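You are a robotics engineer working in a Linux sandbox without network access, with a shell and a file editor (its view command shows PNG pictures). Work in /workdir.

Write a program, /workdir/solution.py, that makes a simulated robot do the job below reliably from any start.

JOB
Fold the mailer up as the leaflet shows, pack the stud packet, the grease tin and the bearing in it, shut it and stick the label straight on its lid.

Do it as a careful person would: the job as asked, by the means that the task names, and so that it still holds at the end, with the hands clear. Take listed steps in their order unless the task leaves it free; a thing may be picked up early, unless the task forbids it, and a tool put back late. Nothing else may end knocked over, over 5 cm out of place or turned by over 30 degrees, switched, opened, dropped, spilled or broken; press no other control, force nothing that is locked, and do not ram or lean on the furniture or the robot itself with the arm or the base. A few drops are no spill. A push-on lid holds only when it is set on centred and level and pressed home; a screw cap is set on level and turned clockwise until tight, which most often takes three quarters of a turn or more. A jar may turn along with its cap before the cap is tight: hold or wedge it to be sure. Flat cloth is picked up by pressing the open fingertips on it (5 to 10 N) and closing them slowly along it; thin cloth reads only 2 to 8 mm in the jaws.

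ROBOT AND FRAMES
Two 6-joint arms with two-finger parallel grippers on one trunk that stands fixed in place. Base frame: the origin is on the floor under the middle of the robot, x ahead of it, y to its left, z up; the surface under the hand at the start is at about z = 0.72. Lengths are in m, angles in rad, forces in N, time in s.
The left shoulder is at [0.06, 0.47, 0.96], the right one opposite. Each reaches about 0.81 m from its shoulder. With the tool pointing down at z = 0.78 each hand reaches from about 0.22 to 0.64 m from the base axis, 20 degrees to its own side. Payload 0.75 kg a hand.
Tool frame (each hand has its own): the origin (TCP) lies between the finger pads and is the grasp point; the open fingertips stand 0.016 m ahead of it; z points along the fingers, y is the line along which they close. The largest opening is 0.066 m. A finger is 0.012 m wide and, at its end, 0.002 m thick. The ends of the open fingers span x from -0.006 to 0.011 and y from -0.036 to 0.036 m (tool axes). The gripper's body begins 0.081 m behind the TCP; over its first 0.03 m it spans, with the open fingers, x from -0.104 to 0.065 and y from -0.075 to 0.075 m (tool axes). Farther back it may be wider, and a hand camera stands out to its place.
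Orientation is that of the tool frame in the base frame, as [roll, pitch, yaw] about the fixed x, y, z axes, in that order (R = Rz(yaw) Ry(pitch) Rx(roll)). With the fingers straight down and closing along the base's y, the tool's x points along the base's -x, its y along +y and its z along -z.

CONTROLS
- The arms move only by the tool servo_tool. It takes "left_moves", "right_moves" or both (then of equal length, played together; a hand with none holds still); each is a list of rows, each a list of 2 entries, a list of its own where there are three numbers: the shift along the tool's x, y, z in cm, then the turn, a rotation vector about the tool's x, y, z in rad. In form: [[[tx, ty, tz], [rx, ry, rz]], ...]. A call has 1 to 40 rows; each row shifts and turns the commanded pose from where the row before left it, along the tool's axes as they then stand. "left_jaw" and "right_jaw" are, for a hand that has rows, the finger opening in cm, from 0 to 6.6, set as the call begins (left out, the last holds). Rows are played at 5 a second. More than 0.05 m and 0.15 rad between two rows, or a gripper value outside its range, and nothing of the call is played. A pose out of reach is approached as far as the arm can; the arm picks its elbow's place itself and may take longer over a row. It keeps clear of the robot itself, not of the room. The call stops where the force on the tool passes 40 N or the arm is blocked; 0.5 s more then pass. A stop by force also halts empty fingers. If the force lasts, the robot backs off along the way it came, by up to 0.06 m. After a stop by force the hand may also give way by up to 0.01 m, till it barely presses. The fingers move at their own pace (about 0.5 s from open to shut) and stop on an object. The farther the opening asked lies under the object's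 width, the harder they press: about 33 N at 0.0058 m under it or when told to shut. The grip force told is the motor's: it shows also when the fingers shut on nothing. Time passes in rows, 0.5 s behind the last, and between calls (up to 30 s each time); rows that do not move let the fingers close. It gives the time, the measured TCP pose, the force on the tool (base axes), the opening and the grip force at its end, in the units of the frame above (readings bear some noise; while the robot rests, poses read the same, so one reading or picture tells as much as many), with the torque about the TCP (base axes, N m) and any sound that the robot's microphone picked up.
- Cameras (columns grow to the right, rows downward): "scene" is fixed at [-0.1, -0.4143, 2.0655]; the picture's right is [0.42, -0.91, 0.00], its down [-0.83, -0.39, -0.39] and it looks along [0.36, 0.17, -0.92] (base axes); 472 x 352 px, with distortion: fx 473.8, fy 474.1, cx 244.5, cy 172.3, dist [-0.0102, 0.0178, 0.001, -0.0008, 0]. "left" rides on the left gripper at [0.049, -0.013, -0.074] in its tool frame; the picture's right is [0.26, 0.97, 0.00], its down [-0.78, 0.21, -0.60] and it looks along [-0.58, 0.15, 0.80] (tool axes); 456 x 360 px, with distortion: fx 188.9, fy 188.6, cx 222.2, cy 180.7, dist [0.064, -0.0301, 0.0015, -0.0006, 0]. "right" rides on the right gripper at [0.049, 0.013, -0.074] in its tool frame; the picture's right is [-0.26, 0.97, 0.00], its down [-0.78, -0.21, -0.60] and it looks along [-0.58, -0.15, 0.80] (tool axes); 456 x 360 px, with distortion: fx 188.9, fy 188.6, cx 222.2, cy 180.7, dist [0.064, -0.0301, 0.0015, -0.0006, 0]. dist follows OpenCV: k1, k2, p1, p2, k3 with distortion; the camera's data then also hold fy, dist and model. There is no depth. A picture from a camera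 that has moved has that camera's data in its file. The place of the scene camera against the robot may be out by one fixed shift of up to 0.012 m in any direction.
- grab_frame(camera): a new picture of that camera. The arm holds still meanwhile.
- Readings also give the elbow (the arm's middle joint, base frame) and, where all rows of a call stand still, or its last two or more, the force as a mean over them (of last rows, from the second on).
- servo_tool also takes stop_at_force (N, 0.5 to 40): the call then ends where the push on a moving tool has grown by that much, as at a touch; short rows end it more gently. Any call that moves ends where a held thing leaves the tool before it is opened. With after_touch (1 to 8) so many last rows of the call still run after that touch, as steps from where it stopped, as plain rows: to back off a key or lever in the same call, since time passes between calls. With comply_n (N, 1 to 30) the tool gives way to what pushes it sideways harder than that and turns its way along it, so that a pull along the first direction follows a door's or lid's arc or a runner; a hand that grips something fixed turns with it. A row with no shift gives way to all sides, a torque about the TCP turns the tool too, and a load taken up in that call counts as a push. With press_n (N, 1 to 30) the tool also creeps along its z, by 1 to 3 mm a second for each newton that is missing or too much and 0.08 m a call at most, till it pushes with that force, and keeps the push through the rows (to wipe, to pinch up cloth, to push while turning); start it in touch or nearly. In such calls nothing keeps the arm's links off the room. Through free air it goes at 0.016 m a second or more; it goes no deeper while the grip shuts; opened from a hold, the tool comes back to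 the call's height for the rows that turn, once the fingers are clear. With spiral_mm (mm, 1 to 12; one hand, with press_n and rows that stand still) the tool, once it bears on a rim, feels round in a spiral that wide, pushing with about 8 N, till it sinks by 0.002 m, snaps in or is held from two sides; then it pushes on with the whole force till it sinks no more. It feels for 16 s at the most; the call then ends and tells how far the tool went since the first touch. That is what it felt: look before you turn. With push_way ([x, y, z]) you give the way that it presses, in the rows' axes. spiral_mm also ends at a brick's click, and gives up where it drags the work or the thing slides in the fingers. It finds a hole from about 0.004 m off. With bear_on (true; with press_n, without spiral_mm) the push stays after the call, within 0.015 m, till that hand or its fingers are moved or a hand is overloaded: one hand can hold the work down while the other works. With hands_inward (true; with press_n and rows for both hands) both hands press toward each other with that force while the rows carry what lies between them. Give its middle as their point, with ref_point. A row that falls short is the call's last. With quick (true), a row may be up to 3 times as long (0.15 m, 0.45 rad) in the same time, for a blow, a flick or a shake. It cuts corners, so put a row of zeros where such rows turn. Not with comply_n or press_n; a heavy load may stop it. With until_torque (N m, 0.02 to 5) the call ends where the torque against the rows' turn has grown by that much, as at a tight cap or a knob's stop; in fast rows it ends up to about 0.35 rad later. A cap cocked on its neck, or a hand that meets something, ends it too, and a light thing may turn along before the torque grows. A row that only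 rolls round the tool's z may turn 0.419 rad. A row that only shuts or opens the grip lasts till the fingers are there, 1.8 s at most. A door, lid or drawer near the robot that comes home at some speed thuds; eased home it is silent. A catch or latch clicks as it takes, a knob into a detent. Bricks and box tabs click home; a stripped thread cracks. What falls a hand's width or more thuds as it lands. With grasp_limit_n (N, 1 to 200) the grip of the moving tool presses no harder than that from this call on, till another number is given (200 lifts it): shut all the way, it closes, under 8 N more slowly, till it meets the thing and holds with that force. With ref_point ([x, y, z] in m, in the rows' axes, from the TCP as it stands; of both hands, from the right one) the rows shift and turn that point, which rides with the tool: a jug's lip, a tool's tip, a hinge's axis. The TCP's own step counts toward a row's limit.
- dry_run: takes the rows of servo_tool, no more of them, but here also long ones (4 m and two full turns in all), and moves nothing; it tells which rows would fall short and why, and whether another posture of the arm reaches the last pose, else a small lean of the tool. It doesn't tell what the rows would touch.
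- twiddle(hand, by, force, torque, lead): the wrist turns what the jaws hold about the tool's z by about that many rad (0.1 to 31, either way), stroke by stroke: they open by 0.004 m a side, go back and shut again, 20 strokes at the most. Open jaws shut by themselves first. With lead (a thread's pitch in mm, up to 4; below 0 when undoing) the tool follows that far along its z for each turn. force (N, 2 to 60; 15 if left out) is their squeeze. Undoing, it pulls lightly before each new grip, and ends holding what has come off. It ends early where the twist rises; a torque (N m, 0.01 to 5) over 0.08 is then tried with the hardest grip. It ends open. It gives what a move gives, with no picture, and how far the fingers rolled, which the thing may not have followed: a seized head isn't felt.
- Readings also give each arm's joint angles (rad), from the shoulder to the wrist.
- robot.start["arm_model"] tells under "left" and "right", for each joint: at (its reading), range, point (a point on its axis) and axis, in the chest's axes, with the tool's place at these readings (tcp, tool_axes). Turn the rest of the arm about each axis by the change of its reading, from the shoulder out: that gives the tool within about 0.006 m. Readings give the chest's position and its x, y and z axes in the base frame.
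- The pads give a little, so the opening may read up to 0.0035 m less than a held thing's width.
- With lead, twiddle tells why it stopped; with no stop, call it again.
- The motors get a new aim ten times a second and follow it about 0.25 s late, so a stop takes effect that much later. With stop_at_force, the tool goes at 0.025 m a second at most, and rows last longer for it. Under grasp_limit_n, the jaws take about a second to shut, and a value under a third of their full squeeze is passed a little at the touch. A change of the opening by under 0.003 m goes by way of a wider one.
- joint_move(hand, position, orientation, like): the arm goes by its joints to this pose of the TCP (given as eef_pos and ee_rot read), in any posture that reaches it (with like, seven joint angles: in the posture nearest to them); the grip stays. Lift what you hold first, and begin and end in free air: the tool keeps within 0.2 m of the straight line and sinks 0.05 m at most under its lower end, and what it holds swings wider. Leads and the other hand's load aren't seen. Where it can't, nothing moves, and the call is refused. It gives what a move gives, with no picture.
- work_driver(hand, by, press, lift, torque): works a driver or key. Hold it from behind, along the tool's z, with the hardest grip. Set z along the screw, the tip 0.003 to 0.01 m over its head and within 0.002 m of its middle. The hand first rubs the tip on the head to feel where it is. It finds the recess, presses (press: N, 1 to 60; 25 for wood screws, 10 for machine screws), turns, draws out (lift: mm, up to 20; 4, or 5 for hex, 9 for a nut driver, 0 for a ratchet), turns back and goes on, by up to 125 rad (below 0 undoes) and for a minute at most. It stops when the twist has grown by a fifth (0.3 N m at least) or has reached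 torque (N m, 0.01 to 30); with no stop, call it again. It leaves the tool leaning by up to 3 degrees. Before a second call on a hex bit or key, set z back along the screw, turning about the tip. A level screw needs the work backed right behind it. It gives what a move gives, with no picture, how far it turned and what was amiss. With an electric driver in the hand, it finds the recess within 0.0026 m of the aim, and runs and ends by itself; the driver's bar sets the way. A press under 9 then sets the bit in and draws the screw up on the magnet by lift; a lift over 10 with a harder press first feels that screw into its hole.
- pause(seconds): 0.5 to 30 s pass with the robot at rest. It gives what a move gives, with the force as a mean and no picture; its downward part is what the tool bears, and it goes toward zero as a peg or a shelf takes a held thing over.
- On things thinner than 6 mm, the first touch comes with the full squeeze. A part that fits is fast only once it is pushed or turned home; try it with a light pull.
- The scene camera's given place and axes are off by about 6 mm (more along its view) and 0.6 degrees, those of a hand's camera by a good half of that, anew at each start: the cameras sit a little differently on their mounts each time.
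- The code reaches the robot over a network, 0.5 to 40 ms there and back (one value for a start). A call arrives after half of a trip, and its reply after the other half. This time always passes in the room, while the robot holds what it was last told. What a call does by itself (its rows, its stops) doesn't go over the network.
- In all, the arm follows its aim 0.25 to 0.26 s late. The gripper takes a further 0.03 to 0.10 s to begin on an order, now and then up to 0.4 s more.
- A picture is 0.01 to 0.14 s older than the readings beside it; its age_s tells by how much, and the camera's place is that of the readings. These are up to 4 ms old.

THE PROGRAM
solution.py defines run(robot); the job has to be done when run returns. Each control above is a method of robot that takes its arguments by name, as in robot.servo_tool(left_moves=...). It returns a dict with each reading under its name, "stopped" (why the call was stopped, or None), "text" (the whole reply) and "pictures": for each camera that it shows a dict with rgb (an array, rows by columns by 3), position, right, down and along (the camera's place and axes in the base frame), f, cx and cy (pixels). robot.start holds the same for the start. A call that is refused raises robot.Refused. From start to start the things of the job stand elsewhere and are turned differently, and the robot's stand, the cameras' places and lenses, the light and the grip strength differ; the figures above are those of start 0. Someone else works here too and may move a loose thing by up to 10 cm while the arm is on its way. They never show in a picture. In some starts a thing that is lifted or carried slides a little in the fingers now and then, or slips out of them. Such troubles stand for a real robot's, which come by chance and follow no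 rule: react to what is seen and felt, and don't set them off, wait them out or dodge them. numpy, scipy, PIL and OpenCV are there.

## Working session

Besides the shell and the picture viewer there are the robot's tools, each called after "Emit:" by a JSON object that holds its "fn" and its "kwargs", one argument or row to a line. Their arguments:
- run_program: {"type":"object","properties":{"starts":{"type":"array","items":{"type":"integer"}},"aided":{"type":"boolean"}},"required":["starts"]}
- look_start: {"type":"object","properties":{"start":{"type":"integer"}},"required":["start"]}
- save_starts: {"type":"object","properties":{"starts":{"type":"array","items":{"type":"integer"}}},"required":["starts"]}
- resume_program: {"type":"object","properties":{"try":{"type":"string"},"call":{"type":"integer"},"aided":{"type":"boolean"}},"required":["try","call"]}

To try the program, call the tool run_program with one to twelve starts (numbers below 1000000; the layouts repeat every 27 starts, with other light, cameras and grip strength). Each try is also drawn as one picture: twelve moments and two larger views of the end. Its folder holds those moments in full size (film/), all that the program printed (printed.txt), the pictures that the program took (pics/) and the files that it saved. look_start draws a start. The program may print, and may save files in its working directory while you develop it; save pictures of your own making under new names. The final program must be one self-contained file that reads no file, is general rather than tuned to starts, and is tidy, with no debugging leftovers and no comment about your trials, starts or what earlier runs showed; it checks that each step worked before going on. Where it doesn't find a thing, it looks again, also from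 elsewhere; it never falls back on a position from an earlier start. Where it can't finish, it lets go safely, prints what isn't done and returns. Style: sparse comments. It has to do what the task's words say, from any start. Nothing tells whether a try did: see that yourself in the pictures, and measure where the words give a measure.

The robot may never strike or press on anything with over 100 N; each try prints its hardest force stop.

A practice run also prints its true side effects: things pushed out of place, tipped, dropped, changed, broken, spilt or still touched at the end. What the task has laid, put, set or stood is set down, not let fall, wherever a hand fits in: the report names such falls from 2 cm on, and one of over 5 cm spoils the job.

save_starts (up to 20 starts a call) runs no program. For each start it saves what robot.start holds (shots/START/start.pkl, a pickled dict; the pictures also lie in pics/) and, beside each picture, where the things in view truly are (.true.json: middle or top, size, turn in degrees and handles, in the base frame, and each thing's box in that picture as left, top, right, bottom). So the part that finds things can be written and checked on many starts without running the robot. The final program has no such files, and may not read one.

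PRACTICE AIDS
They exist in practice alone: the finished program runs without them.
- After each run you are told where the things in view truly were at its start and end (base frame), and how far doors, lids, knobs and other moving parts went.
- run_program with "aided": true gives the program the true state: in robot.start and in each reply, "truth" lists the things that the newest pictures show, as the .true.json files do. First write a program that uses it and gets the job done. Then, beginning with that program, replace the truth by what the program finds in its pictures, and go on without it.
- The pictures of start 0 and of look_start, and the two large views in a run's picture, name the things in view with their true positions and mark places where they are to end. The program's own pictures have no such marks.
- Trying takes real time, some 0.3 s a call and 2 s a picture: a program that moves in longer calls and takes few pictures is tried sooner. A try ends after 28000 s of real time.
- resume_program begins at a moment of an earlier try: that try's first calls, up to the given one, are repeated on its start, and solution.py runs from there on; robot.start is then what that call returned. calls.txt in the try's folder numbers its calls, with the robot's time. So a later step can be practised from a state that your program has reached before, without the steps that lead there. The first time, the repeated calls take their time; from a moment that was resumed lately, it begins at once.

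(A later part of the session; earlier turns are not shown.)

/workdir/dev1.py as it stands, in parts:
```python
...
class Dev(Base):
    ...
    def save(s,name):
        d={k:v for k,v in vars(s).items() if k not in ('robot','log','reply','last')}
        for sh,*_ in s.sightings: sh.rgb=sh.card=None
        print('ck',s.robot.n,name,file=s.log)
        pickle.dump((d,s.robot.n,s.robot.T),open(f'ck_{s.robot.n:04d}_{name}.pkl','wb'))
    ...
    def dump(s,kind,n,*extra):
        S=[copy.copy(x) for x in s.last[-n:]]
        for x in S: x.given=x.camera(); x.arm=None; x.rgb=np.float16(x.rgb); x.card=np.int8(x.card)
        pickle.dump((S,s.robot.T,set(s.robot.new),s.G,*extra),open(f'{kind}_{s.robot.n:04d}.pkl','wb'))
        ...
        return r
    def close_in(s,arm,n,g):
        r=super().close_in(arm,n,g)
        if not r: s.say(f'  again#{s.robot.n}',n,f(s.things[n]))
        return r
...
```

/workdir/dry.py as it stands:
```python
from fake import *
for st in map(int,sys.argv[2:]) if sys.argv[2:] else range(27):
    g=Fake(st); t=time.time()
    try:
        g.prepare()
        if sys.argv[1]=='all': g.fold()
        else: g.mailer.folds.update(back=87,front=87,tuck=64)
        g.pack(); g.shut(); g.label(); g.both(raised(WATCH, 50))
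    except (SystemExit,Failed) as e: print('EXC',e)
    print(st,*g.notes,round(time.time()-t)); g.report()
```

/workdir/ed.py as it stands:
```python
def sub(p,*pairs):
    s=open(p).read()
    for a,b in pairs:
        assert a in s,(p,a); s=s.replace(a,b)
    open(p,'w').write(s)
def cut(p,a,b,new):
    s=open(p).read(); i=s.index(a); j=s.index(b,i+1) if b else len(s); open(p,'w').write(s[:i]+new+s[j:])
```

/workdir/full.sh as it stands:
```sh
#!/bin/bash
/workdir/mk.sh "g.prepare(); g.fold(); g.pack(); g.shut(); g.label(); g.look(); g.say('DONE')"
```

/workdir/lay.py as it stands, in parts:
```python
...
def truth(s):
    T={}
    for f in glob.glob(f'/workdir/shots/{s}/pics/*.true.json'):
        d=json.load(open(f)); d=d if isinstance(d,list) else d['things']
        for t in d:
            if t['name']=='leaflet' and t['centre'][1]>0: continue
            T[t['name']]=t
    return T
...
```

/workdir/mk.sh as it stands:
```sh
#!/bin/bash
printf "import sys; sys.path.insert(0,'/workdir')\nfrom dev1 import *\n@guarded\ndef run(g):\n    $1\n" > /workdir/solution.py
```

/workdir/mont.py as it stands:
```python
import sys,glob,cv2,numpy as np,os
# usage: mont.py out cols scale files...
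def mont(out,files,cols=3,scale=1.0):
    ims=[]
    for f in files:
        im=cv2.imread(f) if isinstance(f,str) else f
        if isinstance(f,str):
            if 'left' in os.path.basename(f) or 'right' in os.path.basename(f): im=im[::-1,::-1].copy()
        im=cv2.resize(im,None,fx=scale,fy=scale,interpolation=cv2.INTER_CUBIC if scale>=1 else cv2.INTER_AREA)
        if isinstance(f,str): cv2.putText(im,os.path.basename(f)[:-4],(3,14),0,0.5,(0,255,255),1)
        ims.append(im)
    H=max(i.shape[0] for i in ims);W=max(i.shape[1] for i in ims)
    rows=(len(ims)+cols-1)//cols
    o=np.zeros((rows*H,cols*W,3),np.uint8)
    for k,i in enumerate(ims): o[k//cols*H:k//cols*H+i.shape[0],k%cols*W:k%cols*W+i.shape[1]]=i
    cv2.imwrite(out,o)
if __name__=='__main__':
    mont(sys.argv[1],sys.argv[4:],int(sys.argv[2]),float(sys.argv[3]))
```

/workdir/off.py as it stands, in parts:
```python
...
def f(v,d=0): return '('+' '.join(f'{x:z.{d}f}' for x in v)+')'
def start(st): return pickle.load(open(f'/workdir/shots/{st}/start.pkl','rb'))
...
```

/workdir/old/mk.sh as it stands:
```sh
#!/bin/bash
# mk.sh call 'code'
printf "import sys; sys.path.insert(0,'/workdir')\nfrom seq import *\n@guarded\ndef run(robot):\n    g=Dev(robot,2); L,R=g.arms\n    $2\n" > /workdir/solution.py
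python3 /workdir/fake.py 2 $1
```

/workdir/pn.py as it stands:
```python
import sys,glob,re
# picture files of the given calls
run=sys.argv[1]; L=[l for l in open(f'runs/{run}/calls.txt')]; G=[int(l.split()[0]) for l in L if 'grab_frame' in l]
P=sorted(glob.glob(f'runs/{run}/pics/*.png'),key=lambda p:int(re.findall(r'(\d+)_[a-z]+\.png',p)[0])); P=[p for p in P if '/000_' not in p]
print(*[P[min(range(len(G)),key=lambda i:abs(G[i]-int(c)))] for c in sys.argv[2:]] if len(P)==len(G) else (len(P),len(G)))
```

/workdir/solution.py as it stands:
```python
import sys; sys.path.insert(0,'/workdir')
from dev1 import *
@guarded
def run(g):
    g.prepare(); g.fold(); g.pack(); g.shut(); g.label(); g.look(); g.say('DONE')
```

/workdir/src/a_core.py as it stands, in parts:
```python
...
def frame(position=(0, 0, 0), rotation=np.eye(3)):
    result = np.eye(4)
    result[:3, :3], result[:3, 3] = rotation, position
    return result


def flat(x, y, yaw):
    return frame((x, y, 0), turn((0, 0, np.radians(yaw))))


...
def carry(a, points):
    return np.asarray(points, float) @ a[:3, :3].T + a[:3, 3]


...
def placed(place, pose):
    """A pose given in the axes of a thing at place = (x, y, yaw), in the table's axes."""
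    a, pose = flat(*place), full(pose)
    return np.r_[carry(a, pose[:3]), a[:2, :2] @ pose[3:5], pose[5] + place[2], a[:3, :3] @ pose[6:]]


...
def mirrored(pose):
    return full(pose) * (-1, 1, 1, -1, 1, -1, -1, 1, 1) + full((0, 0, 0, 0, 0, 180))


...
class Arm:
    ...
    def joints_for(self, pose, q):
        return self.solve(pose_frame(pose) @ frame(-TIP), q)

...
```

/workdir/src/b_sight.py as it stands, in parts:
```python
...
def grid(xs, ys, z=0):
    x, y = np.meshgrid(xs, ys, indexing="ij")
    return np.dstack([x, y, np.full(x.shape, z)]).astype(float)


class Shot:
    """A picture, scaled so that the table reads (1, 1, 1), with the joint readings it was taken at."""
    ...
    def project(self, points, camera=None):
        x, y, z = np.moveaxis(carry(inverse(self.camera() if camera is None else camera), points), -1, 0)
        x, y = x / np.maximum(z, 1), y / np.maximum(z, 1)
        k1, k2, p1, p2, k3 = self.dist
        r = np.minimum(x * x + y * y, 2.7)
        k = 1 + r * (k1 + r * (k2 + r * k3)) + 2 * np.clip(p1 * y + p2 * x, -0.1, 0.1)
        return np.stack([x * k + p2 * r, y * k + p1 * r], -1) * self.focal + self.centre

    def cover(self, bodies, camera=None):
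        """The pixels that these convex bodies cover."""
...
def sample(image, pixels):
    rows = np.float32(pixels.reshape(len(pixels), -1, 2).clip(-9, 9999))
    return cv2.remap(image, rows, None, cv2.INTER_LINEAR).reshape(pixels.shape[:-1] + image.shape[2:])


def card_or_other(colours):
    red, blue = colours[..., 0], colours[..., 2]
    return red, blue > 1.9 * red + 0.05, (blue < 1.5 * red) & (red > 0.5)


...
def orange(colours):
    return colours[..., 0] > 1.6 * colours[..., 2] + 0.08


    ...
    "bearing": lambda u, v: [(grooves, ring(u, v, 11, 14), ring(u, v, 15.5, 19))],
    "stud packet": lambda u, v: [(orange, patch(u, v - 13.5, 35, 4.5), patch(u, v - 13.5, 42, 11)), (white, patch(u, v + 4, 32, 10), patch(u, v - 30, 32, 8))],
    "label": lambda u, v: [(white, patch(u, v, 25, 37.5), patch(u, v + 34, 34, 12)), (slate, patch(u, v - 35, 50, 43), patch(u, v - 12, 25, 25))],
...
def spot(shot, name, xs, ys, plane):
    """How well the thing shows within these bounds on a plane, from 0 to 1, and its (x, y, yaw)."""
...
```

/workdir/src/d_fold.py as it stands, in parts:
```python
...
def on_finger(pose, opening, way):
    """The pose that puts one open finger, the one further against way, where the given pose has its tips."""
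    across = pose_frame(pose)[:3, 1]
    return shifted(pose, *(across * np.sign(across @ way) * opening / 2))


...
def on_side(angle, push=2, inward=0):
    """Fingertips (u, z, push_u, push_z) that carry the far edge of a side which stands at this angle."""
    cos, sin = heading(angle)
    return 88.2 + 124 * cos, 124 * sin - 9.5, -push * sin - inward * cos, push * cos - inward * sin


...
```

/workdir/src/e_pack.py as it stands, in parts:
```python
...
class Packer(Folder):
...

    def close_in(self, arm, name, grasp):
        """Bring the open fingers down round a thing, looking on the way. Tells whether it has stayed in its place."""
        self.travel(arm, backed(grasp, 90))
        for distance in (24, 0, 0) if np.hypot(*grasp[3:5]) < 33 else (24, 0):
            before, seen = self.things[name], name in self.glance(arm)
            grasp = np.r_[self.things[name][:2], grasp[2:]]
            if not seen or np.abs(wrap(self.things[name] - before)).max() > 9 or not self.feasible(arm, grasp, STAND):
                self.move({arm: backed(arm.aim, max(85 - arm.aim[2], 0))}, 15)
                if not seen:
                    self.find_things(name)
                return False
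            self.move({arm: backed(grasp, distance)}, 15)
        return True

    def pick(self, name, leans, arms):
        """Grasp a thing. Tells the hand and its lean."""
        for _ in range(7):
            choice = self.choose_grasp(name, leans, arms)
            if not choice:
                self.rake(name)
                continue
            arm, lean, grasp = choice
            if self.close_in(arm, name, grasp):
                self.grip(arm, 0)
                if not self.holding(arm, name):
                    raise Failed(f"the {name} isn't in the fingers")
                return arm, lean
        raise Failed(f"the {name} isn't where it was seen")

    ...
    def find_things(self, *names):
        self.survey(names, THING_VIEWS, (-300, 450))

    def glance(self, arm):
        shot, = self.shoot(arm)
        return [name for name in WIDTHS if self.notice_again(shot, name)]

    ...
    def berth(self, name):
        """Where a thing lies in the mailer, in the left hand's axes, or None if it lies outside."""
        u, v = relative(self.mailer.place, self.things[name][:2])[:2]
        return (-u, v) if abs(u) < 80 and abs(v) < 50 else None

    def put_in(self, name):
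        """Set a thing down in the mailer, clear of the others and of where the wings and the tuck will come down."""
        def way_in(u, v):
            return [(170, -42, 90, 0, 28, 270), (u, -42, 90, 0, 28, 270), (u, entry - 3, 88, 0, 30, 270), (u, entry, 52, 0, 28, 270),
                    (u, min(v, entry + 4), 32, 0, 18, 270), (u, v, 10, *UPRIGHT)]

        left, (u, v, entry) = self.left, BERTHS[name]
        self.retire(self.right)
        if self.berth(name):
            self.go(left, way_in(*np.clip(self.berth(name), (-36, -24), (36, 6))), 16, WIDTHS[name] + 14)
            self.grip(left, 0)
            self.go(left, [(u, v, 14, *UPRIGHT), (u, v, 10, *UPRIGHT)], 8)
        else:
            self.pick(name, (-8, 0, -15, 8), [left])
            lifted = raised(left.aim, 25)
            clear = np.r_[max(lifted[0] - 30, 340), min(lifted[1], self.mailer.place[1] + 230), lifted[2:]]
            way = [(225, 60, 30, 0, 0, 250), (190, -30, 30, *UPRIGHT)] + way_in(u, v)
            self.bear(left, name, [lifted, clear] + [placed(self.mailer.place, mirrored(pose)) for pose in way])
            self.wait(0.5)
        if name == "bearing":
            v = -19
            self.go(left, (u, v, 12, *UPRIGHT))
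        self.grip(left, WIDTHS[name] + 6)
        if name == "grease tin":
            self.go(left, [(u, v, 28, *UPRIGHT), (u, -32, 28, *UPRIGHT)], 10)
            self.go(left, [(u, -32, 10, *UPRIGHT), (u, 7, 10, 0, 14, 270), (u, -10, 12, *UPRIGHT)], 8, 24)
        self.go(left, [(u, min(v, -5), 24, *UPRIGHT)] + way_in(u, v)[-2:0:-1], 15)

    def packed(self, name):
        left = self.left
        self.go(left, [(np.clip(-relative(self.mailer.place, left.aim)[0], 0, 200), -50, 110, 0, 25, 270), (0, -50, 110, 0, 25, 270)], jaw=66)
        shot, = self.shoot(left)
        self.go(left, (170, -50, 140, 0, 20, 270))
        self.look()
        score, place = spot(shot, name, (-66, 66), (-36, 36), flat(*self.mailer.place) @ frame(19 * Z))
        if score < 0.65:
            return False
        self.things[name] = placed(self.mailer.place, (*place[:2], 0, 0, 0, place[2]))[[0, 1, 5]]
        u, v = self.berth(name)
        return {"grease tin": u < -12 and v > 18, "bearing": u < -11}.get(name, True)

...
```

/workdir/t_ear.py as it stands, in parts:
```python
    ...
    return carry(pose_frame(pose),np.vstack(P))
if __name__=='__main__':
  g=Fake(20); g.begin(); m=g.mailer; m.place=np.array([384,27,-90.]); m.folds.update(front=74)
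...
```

View /workdir/v/m.png

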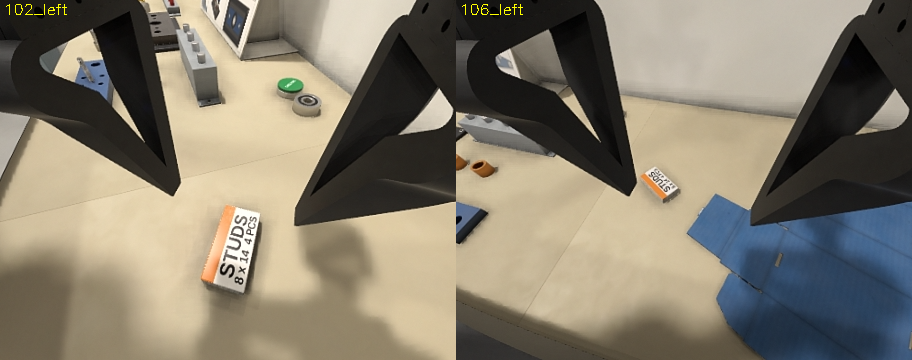

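```bash
cd /workdir && cat off.py | head -30; cat > t1.py <<'E'
import sys; sys.path.insert(0,'src')
from b_sight import *
import json; from PIL import Image
def load(f):
    d=json.load(open(f[:-4]+'.json')); d['rgb']=np.array(Image.open(f).convert('RGB')); return Shot(d)
if __name__=='__main__':
    s=load('runs/089_start43/pics/102_left.png'); sc,p=spot(s,'stud packet',(300,500),(60,260),frame(17*Z)); print(sc,p)
    c=sample(s.rgb,s.project(carry(flat(*p),grid(np.arange(-60,60,1.5),np.arange(-45,45,1.5),17))))
    im=np.hstack([np.clip(c*150,0,255)]+[np.float32(F(c))[...,None].repeat(3,2)*255 for F in (orange,white)])
    Image.fromarray(np.uint8(im)).resize((im.shape[1]*4,im.shape[0]*4),0).save('v/m.png')
    np.set_printoptions(precision=2,suppress=True); print(c[18:64:6,39]); print(c[18:64:6,20])
E
python3 t1.py
```

```text
"""offline helpers: load pictures of runs as Shots"""
import sys,json,pickle,glob,os,re; sys.path.insert(0,'/workdir/src')
from b_sight import *
np.set_printoptions(suppress=True,precision=1,linewidth=200)
def f(v,d=0): return '('+' '.join(f'{x:z.{d}f}' for x in v)+')'
def start(st): return pickle.load(open(f'/workdir/shots/{st}/start.pkl','rb'))
_A={}
def arms(st):
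    if st not in _A:
        s=start(st); _A[st]={h:Arm(h,s) for h in ('left','right')}; cal=pickle.load(open('/workdir/calx.pkl','rb'))
        for h,a in _A[st].items(): a.errors=cal.get((st,h),a.errors); a.q0=a.q
    return _A[st]
def load(fn,st=None):
    fn=fn[:-4] if fn.endswith('.png') else fn
    if st is None: st=int(re.search(r'(?:start|shots/)(\d+)',fn).group(1))
    d=json.load(open(fn+'.json')); d['rgb']=cv2.imread(fn+'.png')[:,:,::-1].copy(); a=arms(st).get(fn.split('_')[-1])
    if a:
        rng=np.random.default_rng(0); goal=camera_frame(d)@inverse(a.mount); sol=[]
        for k in range(12):
            q,m=a.solve(goal,a.q0+(k>0)*rng.normal(0,1,6)*(.5,.3,.3,1.2,.3,2),0*SPREAD)
            if m<.1: sol.append(q)
        a.q=min(sol,key=lambda q:10*(q[4]<0)+abs(q[3])+abs(q[0]))
    return Shot(d,a)
def canvas(s,k=2): return cv2.resize(np.clip(s.rgb[:,:,::-1]*(125,150,160),0,255).astype(np.uint8),None,fx=k,fy=k,interpolation=cv2.INTER_CUBIC)
def dots(im,px,c=(0,0,255),k=2,r=1):
    for p in np.reshape(px,(-1,2)):
        if np.abs(p).max()<5e3: cv2.circle(im,tuple(np.round(((p+.5)*k-.5)*8).astype(int)),r*8,c,-1,cv2.LINE_AA,3)
def sheet(ims,cols,fn='/workdir/v/a.png'):
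    h=max(i.shape[0] for i in ims); w=max(i.shape[1] for i in ims); o=np.zeros((h*-(-len(ims)//cols),w*cols,3),np.uint8)
    for n,i in enumerate(ims): o[n//cols*h:n//cols*h+i.shape[0],n%cols*w:n%cols*w+i.shape[1]]=i if i.ndim==3 else i[...,None]
0.42880374 [412.5 160.5  56. ]
[[0.59 0.47 0.39]
 [1.18 0.88 0.74]
 [1.19 0.96 0.87]
 [1.19 1.06 1.  ]
 [1.19 1.02 0.93]
 [1.19 0.95 0.81]
 [1.18 0.89 0.7 ]
 [1.17 0.88 0.67]]
[[0.64 0.66 0.72]
 [0.99 1.04 1.18]
 [1.19 1.28 1.48]
 [1.19 1.3  1.53]
 [1.19 1.3  1.53]
 [1.13 1.22 1.43]
 [0.88 0.93 1.08]
 [1.02 1.09 1.27]]
```

View /workdir/v/m.png

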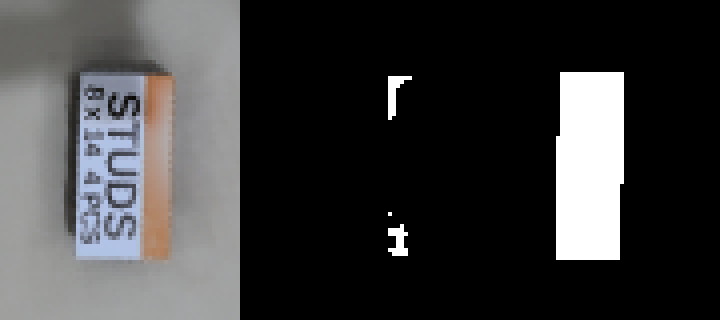

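```bash
cd /workdir && for r in 089_start44 089_start30 089_start32 089_start28 089_start34 085_start19 085_start10 085_start5; do echo $r $(grep -A2 "L(2[23] -2 10).* o5[01]" runs/$r/log.txt | head -3 | sed -E 's/#[0-9]+ L\([-0-9 ]*\) //; s/ o[0-9]+//' | tr '\n' '|' | cut -c1-230); done; grep "look#" runs/089_start34/out.txt | tail -11 | head -5 | cut -c1-150
cat > t_glare.py <<'E'
from t1 import *
import glob,lay,re,b_sight,pickle
from multiprocessing import Pool
def job(d):
    T=lay.truth(int(re.findall(r'start(\d+)',d)[0])%27); p=lay.xy(T['stud packet']); out=[]
    for fn in sorted(glob.glob(d+'/pics/*t.png'),key=lambda p:int(re.findall(r'(\d+)_[a-z]+\.png',p)[0]))[2:50]:
        s=load(fn); r=[]
        for cap in (9,.25,.16):
            b_sight.orange=lambda c:c[...,0]-c[...,2]>np.minimum(.6*c[...,2]+.08,cap)
            sc,q=spot(s,'stud packet',(177,650),(-100,450),frame(17*Z)); r.append((sc,*q))
        out.append((fn,p,np.array(r)))
    return out
if __name__=='__main__':
    cv2.setNumThreads(1)
    with Pool(2) as P: R=sum(P.map(job,sorted(glob.glob('runs/08[79]_*'))),[])
    pickle.dump(R,open('v/glare.pkl','wb'))
E
time timeout 570 python3 t_glare.py
```

```text
089_start44 e(0 1 4) F(2 2 0) M(0 -3 2) gr(381 34 11 -45) |e(0 1 1) F(4 5 -3) M(0 -4 2) |e(3 0 6) F(-2 -1 -1) M(1 10 2) fw=88 st(388 85 11 0) gr(410 29 11 -47) |
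089_start30 e(-2 3 -1) F(-2 -2 0) M(0 0 0) |e(-1 4 -2) F(7 5 -1) M(0 -2 0) |e(2 5 5) F(-3 -2 0) M(0 0 -1) gr(407 25 11 44) |
089_start32 e(2 0 3) F(-1 -1 0) M(-1 0 1) gr(389 35 11 33) |e(2 3 -1) F(6 5 -2) M(-1 -1 1) |e(5 2 5) F(-3 -1 -1) M(1 -1 1) gr(413 32 11 32) |
089_start28 e(0 3 3) F(-5 -3 1) M(0 -1 1) gr(386 37 11 117) |e(-1 3 -1) F(6 4 -3) M(0 -1 1) |e(3 3 5) F(-2 -2 0) M(1 -2 0) gr(415 33 11 116) |
089_start34 e(5 0 1) F(-5 -4 2) M(0 0 -1) |e(4 3 -1) F(5 4 -2) M(0 -1 -1) |e(5 1 3) F(-2 -1 -2) M(8 17 -6) st(400 82 11 -6) gr(398 32 11 -127) |
085_start19 e(0 0 4) F(-1 -1 0) M(0 0 -1) |e(2 1 2) F(7 4 -1) M(0 0 -1) |e(2 0 6) F(-3 -1 -1) M(0 -1 -2) gr(409 25 11 -127) |
085_start10 e(0 3 2) F(-6 -3 1) M(-1 1 0) gr(380 34 11 69) |e(-1 2 0) F(3 4 -2) M(-1 0 0) |e(3 0 4) F(-2 -2 0) M(-1 1 -2) gr(408 27 11 68) |
085_start5 e(-2 3 1) F(-1 0 1) M(0 -1 1) |e(-1 3 -2) F(6 5 -1) M(0 -2 1) |e(1 2 4) F(-1 0 -1) M(-1 -1 0) liw=94 gr(402 39 11 35) |
look#487 t884 (0.92) (379 70 -89) e(0 1 1) bw 89? llw 75
look#507 t925 (0.91) (376 68 -90) e(0 0 1) bw 84? llw 99/104
look#532 t966 (0.85) (376 68 -90) e(0 0 1)
look#559 t1013 (0.92) (388 59 -96) e(0 1 1)
look#575 t1045 (0.89) (389 58 -97) e(0 1 1)
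real	9m30.012s
user	0m0.523s
sys	0m0.038s
```

```bash
cd /workdir && pkill -f t_glare; cat > t_glare.py <<'E'
import os; os.environ['OMP_NUM_THREADS']=os.environ['OPENBLAS_NUM_THREADS']='1'
from t1 import *
import glob,lay,re,b_sight,pickle
cv2.setNumThreads(0)
out=[]
for d in sorted(glob.glob('runs/08[579]_*'))[int(sys.argv[1])::2]:
    T=lay.truth(int(re.findall(r'start(\d+)',d)[0])%27); p=lay.xy(T['stud packet'])
    b_sight.YAWS['stud packet']=range(int(p[2])-8,int(p[2])+9,4)
    for fn in sorted(glob.glob(d+'/pics/*left.png'),key=lambda p:int(re.findall(r'(\d+)_[a-z]+\.png',p)[0]))[1:24]:
        s=load(fn); r=[]
        for cap in (9,.25,.16,.12):
            b_sight.orange=lambda c:c[...,0]-c[...,2]>np.minimum(.6*c[...,2]+.08,cap)
            sc,q=spot(s,'stud packet',*(p[:2,None]+(-40,40)),frame(17*Z)); r.append((sc,*q))
        out.append((fn,p,np.array(r)))
    pickle.dump(out,open(f'v/glare{sys.argv[1]}.pkl','wb'))
E
time (timeout 500 python3 t_glare.py 0 & timeout 500 python3 t_glare.py 1; wait); python3 - <<'E'
import pickle,numpy as np
R=pickle.load(open('v/glare0.pkl','rb'))+pickle.load(open('v/glare1.pkl','rb')); S=np.array([r[2][:,0] for r in R]); k=S.max(1)>.7
print(len(R),k.sum()); print(np.percentile(S[k],[0,2,10,50],axis=0).round(2)); print((S[k]>.7).sum(0))
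D=np.array([r[2][1:,1:]-r[2][0,1:] for r in R])[S.min(1)>.7]; print(np.abs(D).mean(0).round(1))
E
```

```text
644 217
[[0.   0.55 0.67 0.65]
 [0.2  0.72 0.69 0.68]
 [0.73 0.8  0.77 0.74]
 [0.91 0.91 0.89 0.87]]
[201 213 212 211]
[[0.8 0.7 0.6]
 [0.9 0.9 0.5]
 [1.  0.9 0.8]]
real	0m42.247s
user	1m21.020s
sys	0m0.839s
```

```bash
cd /workdir && python3 - <<'E'
from ed import *
sub('src/b_sight.py',('''    return colours[..., 0] > 1.6 * colours[..., 2] + 0.08
''','''    red, blue = colours[..., 0], colours[..., 2]
    return red - blue > np.minimum(0.08 + 0.6 * blue, 0.2)
'''))
sub('src/e_pack.py',("(u, 7, 10, 0, 14, 270)","(u, 11, 10, 0, 16, 270)"))
E
cat > t_glare.py <<'E'
import os; os.environ['OMP_NUM_THREADS']=os.environ['OPENBLAS_NUM_THREADS']='1'
from t1 import *
import glob,lay,re,b_sight,pickle
cv2.setNumThreads(0)
out=[]
for d in sorted(glob.glob('runs/08[579]_*'))[int(sys.argv[1])::2]:
    T=lay.truth(int(re.findall(r'start(\d+)',d)[0])%27)
    for fn in sorted(glob.glob(d+'/pics/*left.png'),key=lambda p:int(re.findall(r'(\d+)_[a-z]+\.png',p)[0]))[6:12]:
      for name in ('stud packet','grease tin','bearing'):
        s=load(fn); p=lay.xy(T[name])
        s.rgb[s.cover([carry(flat(*p),grid((-55,55),(-45,45),10))])>0]=1
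        sc,q=spot(s,name,(177,650),(-200,450),frame(17*Z)); out.append((round(float(sc),2),name,fn,q.round()))
    pickle.dump(out,open(f'v/glare{sys.argv[1]}.pkl','wb'))
E
time (timeout 500 python3 t_glare.py 0 & timeout 500 python3 t_glare.py 1; wait); python3 - <<'E'
import pickle,numpy as np,glob,re
R=pickle.load(open('v/glare0.pkl','rb'))+pickle.load(open('v/glare1.pkl','rb')); print(len(R))
for n in ('stud packet','grease tin','bearing'): print(*sorted([r for r in R if r[1]==n],key=lambda r:-r[0])[:3],sep='\n')
S={}
for f in glob.glob('runs/08[2-9]_*/log.txt'):
    for l in open(f):
        if m:=re.match(r'notice ([a-z ]+) \(.*\((0\.\d+|1.00)\)',l): S.setdefault(m[1],[]).append(float(m[2]))
for n,v in S.items(): print(n,len(v),np.percentile(v,[1,10,50]))
E
grep -c again runs/08[259]_*/out.txt | sed 's/.*start//; s/.out.txt//' | tr '\n' ' '
```

```text
504
(0.33, 'stud packet', 'runs/089_start28/pics/030_left.png', array([350., 188., 168.]))
(0.25, 'stud packet', 'runs/087_start33/pics/055_left.png', array([502., 109., 212.]))
(0.22, 'stud packet', 'runs/089_start28/pics/048_left.png', array([366., 156.,  28.]))
(0.52, 'grease tin', 'runs/089_start28/pics/048_left.png', array([570., 168.,   0.]))
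(0.35, 'grease tin', 'runs/089_start28/pics/039_left.png', array([552., 180.,   0.]))
(0.27, 'grease tin', 'runs/089_start28/pics/030_left.png', array([582., 154.,   0.]))
(0.57, 'bearing', 'runs/089_start32/pics/035_left.png', array([568.,  -5.,   0.]))
(0.53, 'bearing', 'runs/087_start41/pics/030_left.png', array([364., 112.,   0.]))
(0.53, 'bearing', 'runs/089_start43/pics/039_left.png', array([430., 163.,   0.]))
grease tin 426 [0.71  0.77  0.945]
bearing 456 [0.7255 0.87   0.95  ]
stud packet 627 [0.74 0.85 0.9 ]
label 53 [0.7408 0.81   0.83  ]
1:2 11:2 13:0 17:1 2:1 25:1 3:2 4:0 5:70 9:0 10:0 12:1 15:1 16:2 19:0 22:1 23:1 25:2 5:0 6:0 7:0 9:1 28:1 30:0 32:1 34:0 43:71 44:0 
real	1m58.574s
user	3m50.055s
sys	0m3.033s
```

```bash
cd /workdir && python3 - <<'E'
from ed import *
sub('src/e_pack.py',('''    def close_in(self, arm, name, grasp):''','''    def close_in(self, arm, name, grasp, wary):'''),
('''            before, seen = self.things[name], name in self.glance(arm)
''','''            before = self.things[name]
            lost = name not in self.glance(arm) and wary
'''),("            if not seen or np.abs","            if lost or np.abs"),("                if not seen:\n","                if lost:\n"),
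('''        for _ in range(7):
            choice''','''        for attempt in range(7):
            choice'''),("self.close_in(arm, name, grasp):","self.close_in(arm, name, grasp, wary=attempt < 4):"),
('''        if score < 0.65:
            return False
        self.things[name] = placed(self.mailer.place, (*place[:2], 0, 0, 0, place[2]))[[0, 1, 5]]
        u, v = self.berth(name)
''','''        if score > 0.65:
            self.things[name] = placed(self.mailer.place, (*place[:2], 0, 0, 0, place[2]))[[0, 1, 5]]
        else:
            self.find_things(name)
        if not self.berth(name):
            return False
        u, v = self.berth(name)
'''),('''{"grease tin": u < -12 and v > 18, "bearing": u < -11}.get(name, True)''','''{"stud packet": u > 20, "grease tin": u < -12 and v > 18, "bearing": v > -27}[name]'''))
sub('dev1.py',("def close_in(s,arm,n,g):\n        r=super().close_in(arm,n,g)","def close_in(s,arm,n,g,wary):\n        r=super().close_in(arm,n,g,wary)"))
E
grep -B12 -A3 "RECOVER" runs/089_start30/log.txt | cut -c1-150 | tail -12; grep -h "packed.*False" runs/08[25]*/out.txt | cut -c1-120;  grep -B2 RECOVER runs/085_start16/log.txt | cut -c1-170
```

```text
#379 L(-190 0 150) e(1 4 2) F(0 -2 0) M(-5 1 0) 
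#380 L(-190 0 150) e(1 4 2) F(0 -3 1) M(-5 1 0) 
look#381 t681 (0.87) (383 25 -96) e(0 -1 0) lfe 87?
ck 381 look
#382 L(-248 -15 45) e(-2 2 2) F(0 1 1) M(-1 0 0) 
#383 L(-173 -15 98) e(1 4 3) F(-1 1 -3) M(-1 0 0) liw=28 lwt=8 
#384 L(-99 -14 103) e(-57 35 2) F(1 1 0) M(13 18 -7) liw=30 
  !#384 stopped in row 12 (left hand): the arm was blocked; the commanded pose is now the measured one
RECOVER#384 Failed('stopped in row 12 (left hand): the arm was blocked; the commanded pose is now the measured one') ['in_place:105', 'step:374', 'rol
#385 L(-156 21 105) e(1 0 3) F(0 2 -1) M(13 16 -6) 
#386 R(87 -16 28) e(9 7 -3) F(4 -1 0) o23 M(19 16 -6) liw=26 
#387 L(-159 9 153) e(2 2 8) F(-1 0 -2) M(17 18 -7) liw=15 
  packed bearing False gr(29 21 11 226) be(-223 150 8 159) st(-266 207 8 140)
  packed grease tin False gr(24 9 11 2) be(-221 190 8 -63) st(-259 171 8 142)
  packed bearing False gr(23 28 11 1) be(-208 213 8 -55) st(-253 188 8 141)
#516 L(-221 187 5) e(1 3 11) F(-3 -6 8) M(0 1 -1) 
#517 L(-221 187 5) e(-2 6 12) F(-1 -6 6) M(0 1 -1) be(615 254 8 -146) st(596 296 14 52)t21 
RECOVER#517 Failed("the bearing isn't in the fingers") ['in_place:102', 'put_in:188', 'pick:108']
```

```bash
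cd /workdir && cat > t2.py <<'E'
from fake import *
d,_,_=pickle.load(open(glob.glob('runs/089_start30/ck_0381*')[0],'rb')); a=d['left']; print(np.degrees(a.limits).round(), np.degrees(a.errors[:6]))
def finger(u, z, push_u=0, push_z=0, lean=8):
    return on_finger((u, -15, z, -lean, np.interp(u, (120, 200), (13, 0)), 270, push_u, 0, push_z), 66, U)
q=a.aim_q
for p in [finger(225, 130), finger(215, 50)]+[finger(*on_side(x)) for x in (30,50,65,80)]+[finger(84, 112, -3), finger(66, 108, -3, -1),finger(84, 80),finger(72,28,lean=0)]:
    q,m=a.joints_for(placed(d['mailer'].place,mirrored(p)),q); print(f(p[:6]),f(np.degrees(q)),round(m,1))
E
python3 t2.py; grep -A8 "^!#384\|!#384" runs/089_start30/log.txt | head -1 | cut -c1-300; sed -n '/^383 /,/^385 /p' runs/089_start30/calls.txt
```

```text
[[-175.  175.]
 [-104.   70.]
 [   2.  178.]
 [-175.  175.]
 [-105.  126.]
 [-175.  175.]] [-0.5 -0.3  0.4  1.1 -1.   0.7]
(258 -15 125 -8 0 270) (26 14 112 8 53 -167) 0.0
(248 -15 45 -8 0 270) (27 25 114 11 40 -169) 0.0
(228 -15 48 -8 1 270) (30 25 113 10 40 -166) 0.0
(201 -15 81 -8 5 270) (35 20 113 6 40 -157) 0.0
(173 -15 98 -8 10 270) (40 19 112 1 38 -149) 0.0
(142 -14 108 -8 13 270) (44 19 110 -4 37 -140) 0.0
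(117 -14 107 -8 13 270) (47 21 106 -5 39 -137) 0.0
(99 -14 103 -8 13 270) (49 24 103 -6 40 -134) 0.0
(117 -14 75 -8 13 270) (47 25 107 -6 34 -136) 0.0
(105 -15 28 0 13 270) (52 35 100 -17 38 -123) 0.0
  !#384 stopped in row 12 (left hand): the arm was blocked; the commanded pose is now the measured one
383 688.3 s servo_tool
384 691.6 s servo_tool
385 692.3 s servo_tool
```

```bash
cd /workdir && sed -n '/^#37[4-8] /p;/^#38[89] /p;/^#39[0-9] /p;/^#40[0-9] /p;/^#41[0-2] /p' runs/089_start30/log.txt | cut -c1-130 | grep -v "190 0 150"; python3 mont.py v/m.png 3 .8 $(python3 pn.py 089_start30 381 396 397)
```

```text
#376 R(84 -15 28) e(-2 -2 -2) F(5 -3 2) o30 M(0 0 0) 
#377 R(84 -15 28) e(-3 -1 -2) F(3 -1 2) o8 M(-4 1 0) 
#378 R(84 -15 28) e(-4 -1 -2) F(3 -1 20) o8 M(-5 1 0) 
#388 L(-159 9 203) e(2 1 10) F(-1 0 -3) M(17 18 -7) 
#389 M(17 18 -7) 
#390 R(87 -27 77) e(1 10 17) F(-1 0 -3) o23 M(15 18 -8) 
#391 R(87 -27 127) e(-1 11 22) F(0 0 -2) o23 M(15 18 -8) 
#392 M(15 18 -8) 
#397 L(-120 -70 170) e(1 1 1) F(3 6 0) R(120 -70 170) e(1 0 0) F(5 -2 0) M(0 0 0) 
#398 L(-120 -70 170) e(0 1 1) F(2 4 -2) R(120 -70 170) e(1 1 1) F(4 0 0) M(0 0 0) 
#405 L(-26 -53 45) e(0 -1 1) F(-4 -5 2) o30 M(0 0 0) 
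#406 L(-26 -53 45) e(1 0 1) F(-3 -5 2) o3 M(0 0 0)t1 
#407 L(-26 -53 46) e(0 0 0) F(6 4 -2) o3 M(0 -1 0) fw=89 
#408 L(-26 -53 46) e(0 0 0) F(2 1 0) o31 M(0 -1 0) 
#409 L(-146 -73 125) e(1 0 3) F(4 3 -1) o31 M(0 -1 0) 
```

View /workdir/v/m.png

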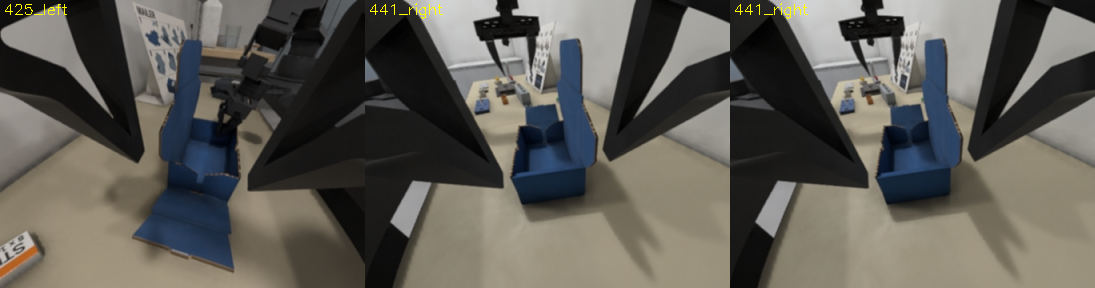

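```bash
cd /workdir && python3 dry.py no 16 | head -1 && ./full.sh
```

```text
16 grl(0 1) >(400 -148) stl(0 -122) >(336 -144) bel(30 -53) >(272 59) stl(-8 -144) grl(-8 -138) bel(-8 -151) L(-30 50 0) 12
```

Emit:
{"fn": "run_program", "kwargs": {
  "starts": [43,29,31,37,38,39,40,42,46,47,50,52],
  "aided": true
}}

```text
start 43: the program ran to its end; ended at 1215 s after 667 calls; force stops 0; side effects: none; picture: runs/090_start43/film.png
truly, at the start (base frame, m): mailer middle [0.296, -0.129, 0.721], turned -111.0 degrees; stud packet middle [0.407, 0.161, 0.728], turned 57.0 degrees; mailer inside top [0.3, -0.131, 0.723], turned -111.0 degrees; grease tin middle [0.496, 0.121, 0.728], turned 176.0 degrees; bearing middle [0.561, 0.008, 0.728], turned 85.0 degrees; label middle [0.362, -0.501, 0.795], turned -84.0 degrees; mailer left inner wall middle [0.363, 0.044, 0.721], turned to -0.0 degrees (shut 90.0, open 0.0); mailer left wall top middle [0.351, 0.013, 0.721], turned to -0.0 degrees (shut 90.0, open 0.0); mailer left outer wall middle [0.339, -0.018, 0.721], turned to -0.0 degrees (shut 90.0, open 0.0); label feeder middle [0.407, -0.496, 0.757], turned -84.0 degrees; leaflet middle [0.609, -0.513, 0.863], turned -87.0 degrees; mailer left back ear middle [0.41, -0.058, 0.721], turned to 0.0 degrees (shut 90.0, open 0.0); mailer right lid wing middle [0.412, -0.28, 0.721], turned to 0.0 degrees (shut 90.0, open 0.0); mailer left front ear middle [0.26, 0.0, 0.721], turned to -0.0 degrees (shut 90.0, open 0.0); mailer left lid wing middle [0.483, -0.095, 0.721], turned to 0.0 degrees (shut 90.0, open 0.0); mailer right back ear middle [0.333, -0.259, 0.721], turned to 0.0 degrees (shut 90.0, open 0.0)
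truly, at the end (base frame, m): label middle [0.352, 0.026, 0.782], turned -85.0 degrees; mailer left wall top middle [0.338, 0.131, 0.783], turned to 86.7 degrees (shut 90.0, open 0.0); mailer right wall top middle [0.356, -0.038, 0.783], turned to 87.1 degrees (shut 90.0, open 0.0); mailer left outer wall middle [0.338, 0.134, 0.752], turned to 89.5 degrees (shut 90.0, open 0.0); mailer right outer wall middle [0.356, -0.042, 0.752], turned to 89.5 degrees (shut 90.0, open 0.0); mailer left inner wall middle [0.339, 0.127, 0.753], turned to 92.6 degrees (shut 90.0, open 0.0); mailer left lid wing middle [0.34, 0.121, 0.758], turned to 94.8 degrees (shut 90.0, open 0.0); mailer right inner wall middle [0.356, -0.035, 0.753], turned to 92.2 degrees (shut 90.0, open 0.0); mailer right lid wing middle [0.356, -0.029, 0.758], turned to 93.6 degrees (shut 90.0, open 0.0); mailer lid middle [0.347, 0.046, 0.78], turned to 91.4 degrees (shut 90.0, open 0.0); mailer back wall middle [0.398, 0.052, 0.752], turned to 91.2 degrees (shut 90.0, open 0.0); mailer front wall middle [0.295, 0.041, 0.752], turned to 88.8 degrees (shut 90.0, open 0.0); spacer bush middle [0.358, 0.5, 0.731], turned -90.0 degrees; punch plate middle [0.258, 0.51, 0.746], turned -90.0 degrees; spacer bush middle [0.358, 0.57, 0.731], turned -90.0 degrees; label feeder middle [0.406, -0.495, 0.757], turned -84.0 degrees
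truly, parts that move: mailer left inner wall turns from 90 (shut) to 0 (open) degrees: -0 at the start, -0 to 111.8 on the way, 92.6 at the end; mailer left wall top turns from 90 (shut) to 0 (open) degrees: -0 at the start, -0.9 to 91.3 on the way, 86.7 at the end; mailer left outer wall turns from 90 (shut) to 0 (open) degrees: -0 at the start, -0.1 to 90.6 on the way, 89.5 at the end; mailer left back ear turns from 90 (shut) to 0 (open) degrees: 0 at the start, -4.8 to 161.9 on the way, 89.5 at the end; mailer right lid wing turns from 90 (shut) to 0 (open) degrees: 0 at the start, -5.8 to 172 on the way, 93.6 at the end; mailer left front ear turns from 90 (shut) to 0 (open) degrees: -0 at the start, -12.3 to 172 on the way, 89.4 at the end; mailer left lid wing turns from 90 (shut) to 0 (open) degrees: 0 at the start, -15.9 to 172 on the way, 94.8 at the end; mailer right back ear turns from 90 (shut) to 0 (open) degrees: 0 at the start, -4.8 to 158.2 on the way, 89.5 at the end

start 29: the program ran to its end; ended at 1258 s after 682 calls; force stops 0; side effects: none; picture: runs/090_start29/film.png
truly, at the start (base frame, m): mailer middle [0.304, -0.015, 0.721], turned -96.0 degrees; stud packet middle [0.252, 0.296, 0.728], turned -146.0 degrees; mailer inside top [0.308, -0.015, 0.723], turned -96.0 degrees; grease tin middle [0.475, 0.259, 0.728], turned -122.0 degrees; bearing middle [0.42, 0.137, 0.728], turned 145.0 degrees; label middle [0.411, -0.496, 0.795], turned -84.0 degrees; mailer left inner wall middle [0.324, 0.17, 0.721], turned to -0.0 degrees (shut 90.0, open 0.0); mailer right back ear middle [0.373, -0.131, 0.721], turned to 0.0 degrees (shut 90.0, open 0.0); mailer left wall top middle [0.321, 0.137, 0.721], turned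 to -0.0 degrees (shut 90.0, open 0.0); mailer right outer wall middle [0.291, -0.133, 0.721], turned to -0.0 degrees (shut 90.0, open 0.0); mailer back wall middle [0.386, -0.024, 0.721], turned to -0.0 degrees (shut 90.0, open 0.0); mailer left outer wall middle [0.317, 0.103, 0.721], turned to -0.0 degrees (shut 90.0, open 0.0); mailer left back ear middle [0.396, 0.083, 0.721], turned to 0.0 degrees (shut 90.0, open 0.0); mailer right wall top middle [0.288, -0.167, 0.721], turned to -0.0 degrees (shut 90.0, open 0.0); mailer right lid wing middle [0.455, -0.131, 0.721], turned to 0.0 degrees (shut 90.0, open 0.0); mailer right inner wall middle [0.284, -0.2, 0.721], turned to -0.0 degrees (shut 90.0, open 0.0)
truly, at the end (base frame, m): label middle [0.349, 0.032, 0.782], turned -83.0 degrees; mailer left wall top middle [0.335, 0.137, 0.783], turned to 87.9 degrees (shut 90.0, open 0.0); mailer right wall top middle [0.356, -0.032, 0.782], turned to 94.5 degrees (shut 90.0, open 0.0); mailer left outer wall middle [0.335, 0.14, 0.752], turned to 89.5 degrees (shut 90.0, open 0.0); mailer right outer wall middle [0.357, -0.036, 0.752], turned to 89.6 degrees (shut 90.0, open 0.0); mailer left lid wing middle [0.337, 0.127, 0.758], turned to 93.4 degrees (shut 90.0, open 0.0); mailer left inner wall middle [0.335, 0.133, 0.753], turned to 91.4 degrees (shut 90.0, open 0.0); mailer right lid wing middle [0.356, -0.023, 0.758], turned to 93.9 degrees (shut 90.0, open 0.0); mailer right inner wall middle [0.356, -0.029, 0.752], turned to 84.8 degrees (shut 90.0, open 0.0); mailer lid middle [0.346, 0.052, 0.78], turned to 91.4 degrees (shut 90.0, open 0.0); mailer back wall middle [0.396, 0.059, 0.752], turned to 91.2 degrees (shut 90.0, open 0.0); mailer front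 wall middle [0.294, 0.046, 0.752], turned to 88.8 degrees (shut 90.0, open 0.0); spacer bush middle [0.358, 0.5, 0.731], turned -90.0 degrees; punch plate middle [0.258, 0.51, 0.746], turned -90.0 degrees; spacer bush middle [0.358, 0.57, 0.731], turned -90.0 degrees; staking punch middle [0.443, 0.574, 0.757], turned -90.0 degrees
truly, parts that move: mailer left inner wall turns from 90 (shut) to 0 (open) degrees: -0 at the start, -0 to 110.9 on the way, 91.4 at the end; mailer right back ear turns from 90 (shut) to 0 (open) degrees: 0 at the start, -4.6 to 158.8 on the way, 89.5 at the end; mailer left wall top turns from 90 (shut) to 0 (open) degrees: -0 at the start, -1 to 91.5 on the way, 87.9 at the end; mailer right outer wall turns from 90 (shut) to 0 (open) degrees: -0 at the start, -2.5 to 90.5 on the way, 89.6 at the end; mailer back wall turns from 90 (shut) to 0 (open) degrees: -0 at the start, -0.1 to 91.3 on the way, 91.2 at the end; mailer left outer wall turns from 90 (shut) to 0 (open) degrees: -0 at the start, -0.1 to 90.7 on the way, 89.5 at the end; mailer left back ear turns from 90 (shut) to 0 (open) degrees: 0 at the start, -4.6 to 160.5 on the way, 89.5 at the end; mailer right wall top turns from 90 (shut) to 0 (open) degrees: -0 at the start, -0.6 to 98.6 on the way, 94.5 at the end

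start 31: the program ran to its end; ended at 1222 s after 688 calls; force stops 0; side effects: none; picture: runs/090_start31/film.png
truly, at the start (base frame, m): mailer middle [0.336, -0.071, 0.721], turned -78.0 degrees; stud packet middle [0.468, 0.229, 0.728], turned 14.0 degrees; mailer inside top [0.34, -0.07, 0.723], turned -78.0 degrees; grease tin middle [0.414, 0.144, 0.728], turned -103.0 degrees; bearing middle [0.295, 0.293, 0.728], turned 21.0 degrees; label middle [0.331, -0.43, 0.795], turned -107.0 degrees; mailer front wall middle [0.257, -0.088, 0.721], turned to 0.0 degrees (shut 90.0, open 0.0); mailer right outer wall middle [0.361, -0.188, 0.721], turned to -0.0 degrees (shut 90.0, open 0.0); mailer right front ear middle [0.28, -0.193, 0.721], turned to -0.0 degrees (shut 90.0, open 0.0); mailer back wall middle [0.417, -0.054, 0.721], turned to -0.0 degrees (shut 90.0, open 0.0); mailer right wall top middle [0.368, -0.221, 0.721], turned to -0.0 degrees (shut 90.0, open 0.0); mailer right back ear middle [0.438, -0.16, 0.721], turned to 0.0 degrees (shut 90.0, open 0.0); mailer right inner wall middle [0.375, -0.253, 0.721], turned to -0.0 degrees (shut 90.0, open 0.0); mailer left outer wall middle [0.312, 0.045, 0.721], turned to -0.0 degrees (shut 90.0, open 0.0); mailer left front ear middle [0.235, 0.017, 0.721], turned to -0.0 degrees (shut 90.0, open 0.0); mailer left back ear middle [0.393, 0.051, 0.721], turned to 0.0 degrees (shut 90.0, open 0.0)
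truly, at the end (base frame, m): mailer middle [0.345, 0.048, 0.721], turned -87.0 degrees; label middle [0.346, 0.028, 0.782], turned -87.0 degrees; mailer left wall top middle [0.341, 0.133, 0.782], turned to 90.5 degrees (shut 90.0, open 0.0); mailer right wall top middle [0.349, -0.037, 0.782], turned to 94.1 degrees (shut 90.0, open 0.0); mailer left outer wall middle [0.341, 0.136, 0.752], turned to 89.5 degrees (shut 90.0, open 0.0); mailer right outer wall middle [0.349, -0.04, 0.752], turned to 89.6 degrees (shut 90.0, open 0.0); mailer left lid wing middle [0.343, 0.124, 0.758], turned to 93.4 degrees (shut 90.0, open 0.0); mailer left inner wall middle [0.341, 0.129, 0.753], turned to 88.8 degrees (shut 90.0, open 0.0); mailer right lid wing middle [0.35, -0.027, 0.758], turned to 94.6 degrees (shut 90.0, open 0.0); mailer right inner wall middle [0.349, -0.033, 0.752], turned to 85.2 degrees (shut 90.0, open 0.0); mailer lid middle [0.346, 0.048, 0.78], turned to 91.7 degrees (shut 90.0, open 0.0); mailer front wall middle [0.293, 0.045, 0.752], turned to 89.1 degrees (shut 90.0, open 0.0); mailer back wall middle [0.396, 0.05, 0.752], turned to 91.0 degrees (shut 90.0, open 0.0); spacer bush middle [0.358, 0.5, 0.731], turned -90.0 degrees; punch plate middle [0.258, 0.51, 0.746], turned -90.0 degrees; label feeder middle [0.375, -0.443, 0.757], turned -107.0 degrees
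truly, parts that move: mailer front wall turns from 90 (shut) to 0 (open) degrees: 0 at the start, 0 to 142 on the way, 89.1 at the end; mailer right outer wall turns from 90 (shut) to 0 (open) degrees: -0 at the start, -4.6 to 90.4 on the way, 89.6 at the end; mailer right front ear turns from 90 (shut) to 0 (open) degrees: -0 at the start, -14.8 to 172 on the way, 89.8 at the end; mailer back wall turns from 90 (shut) to 0 (open) degrees: -0 at the start, -0.1 to 91.3 on the way, 91 at the end; mailer right wall top turns from 90 (shut) to 0 (open) degrees: -0 at the start, -0.9 to 98.6 on the way, 94.1 at the end; mailer right back ear turns from 90 (shut) to 0 (open) degrees: 0 at the start, -4.4 to 162.4 on the way, 89.4 at the end; mailer right inner wall turns from 90 (shut) to 0 (open) degrees: -0 at the start, -0 to 110 on the way, 85.2 at the end; mailer left outer wall turns from 90 (shut) to 0 (open) degrees: -0 at the start, -0.1 to 90.6 on the way, 89.5 at the end

start 37: the program ran to its end; ended at 1304 s after 757 calls; force stops 0; side effects: none; picture: runs/090_start37/film.png
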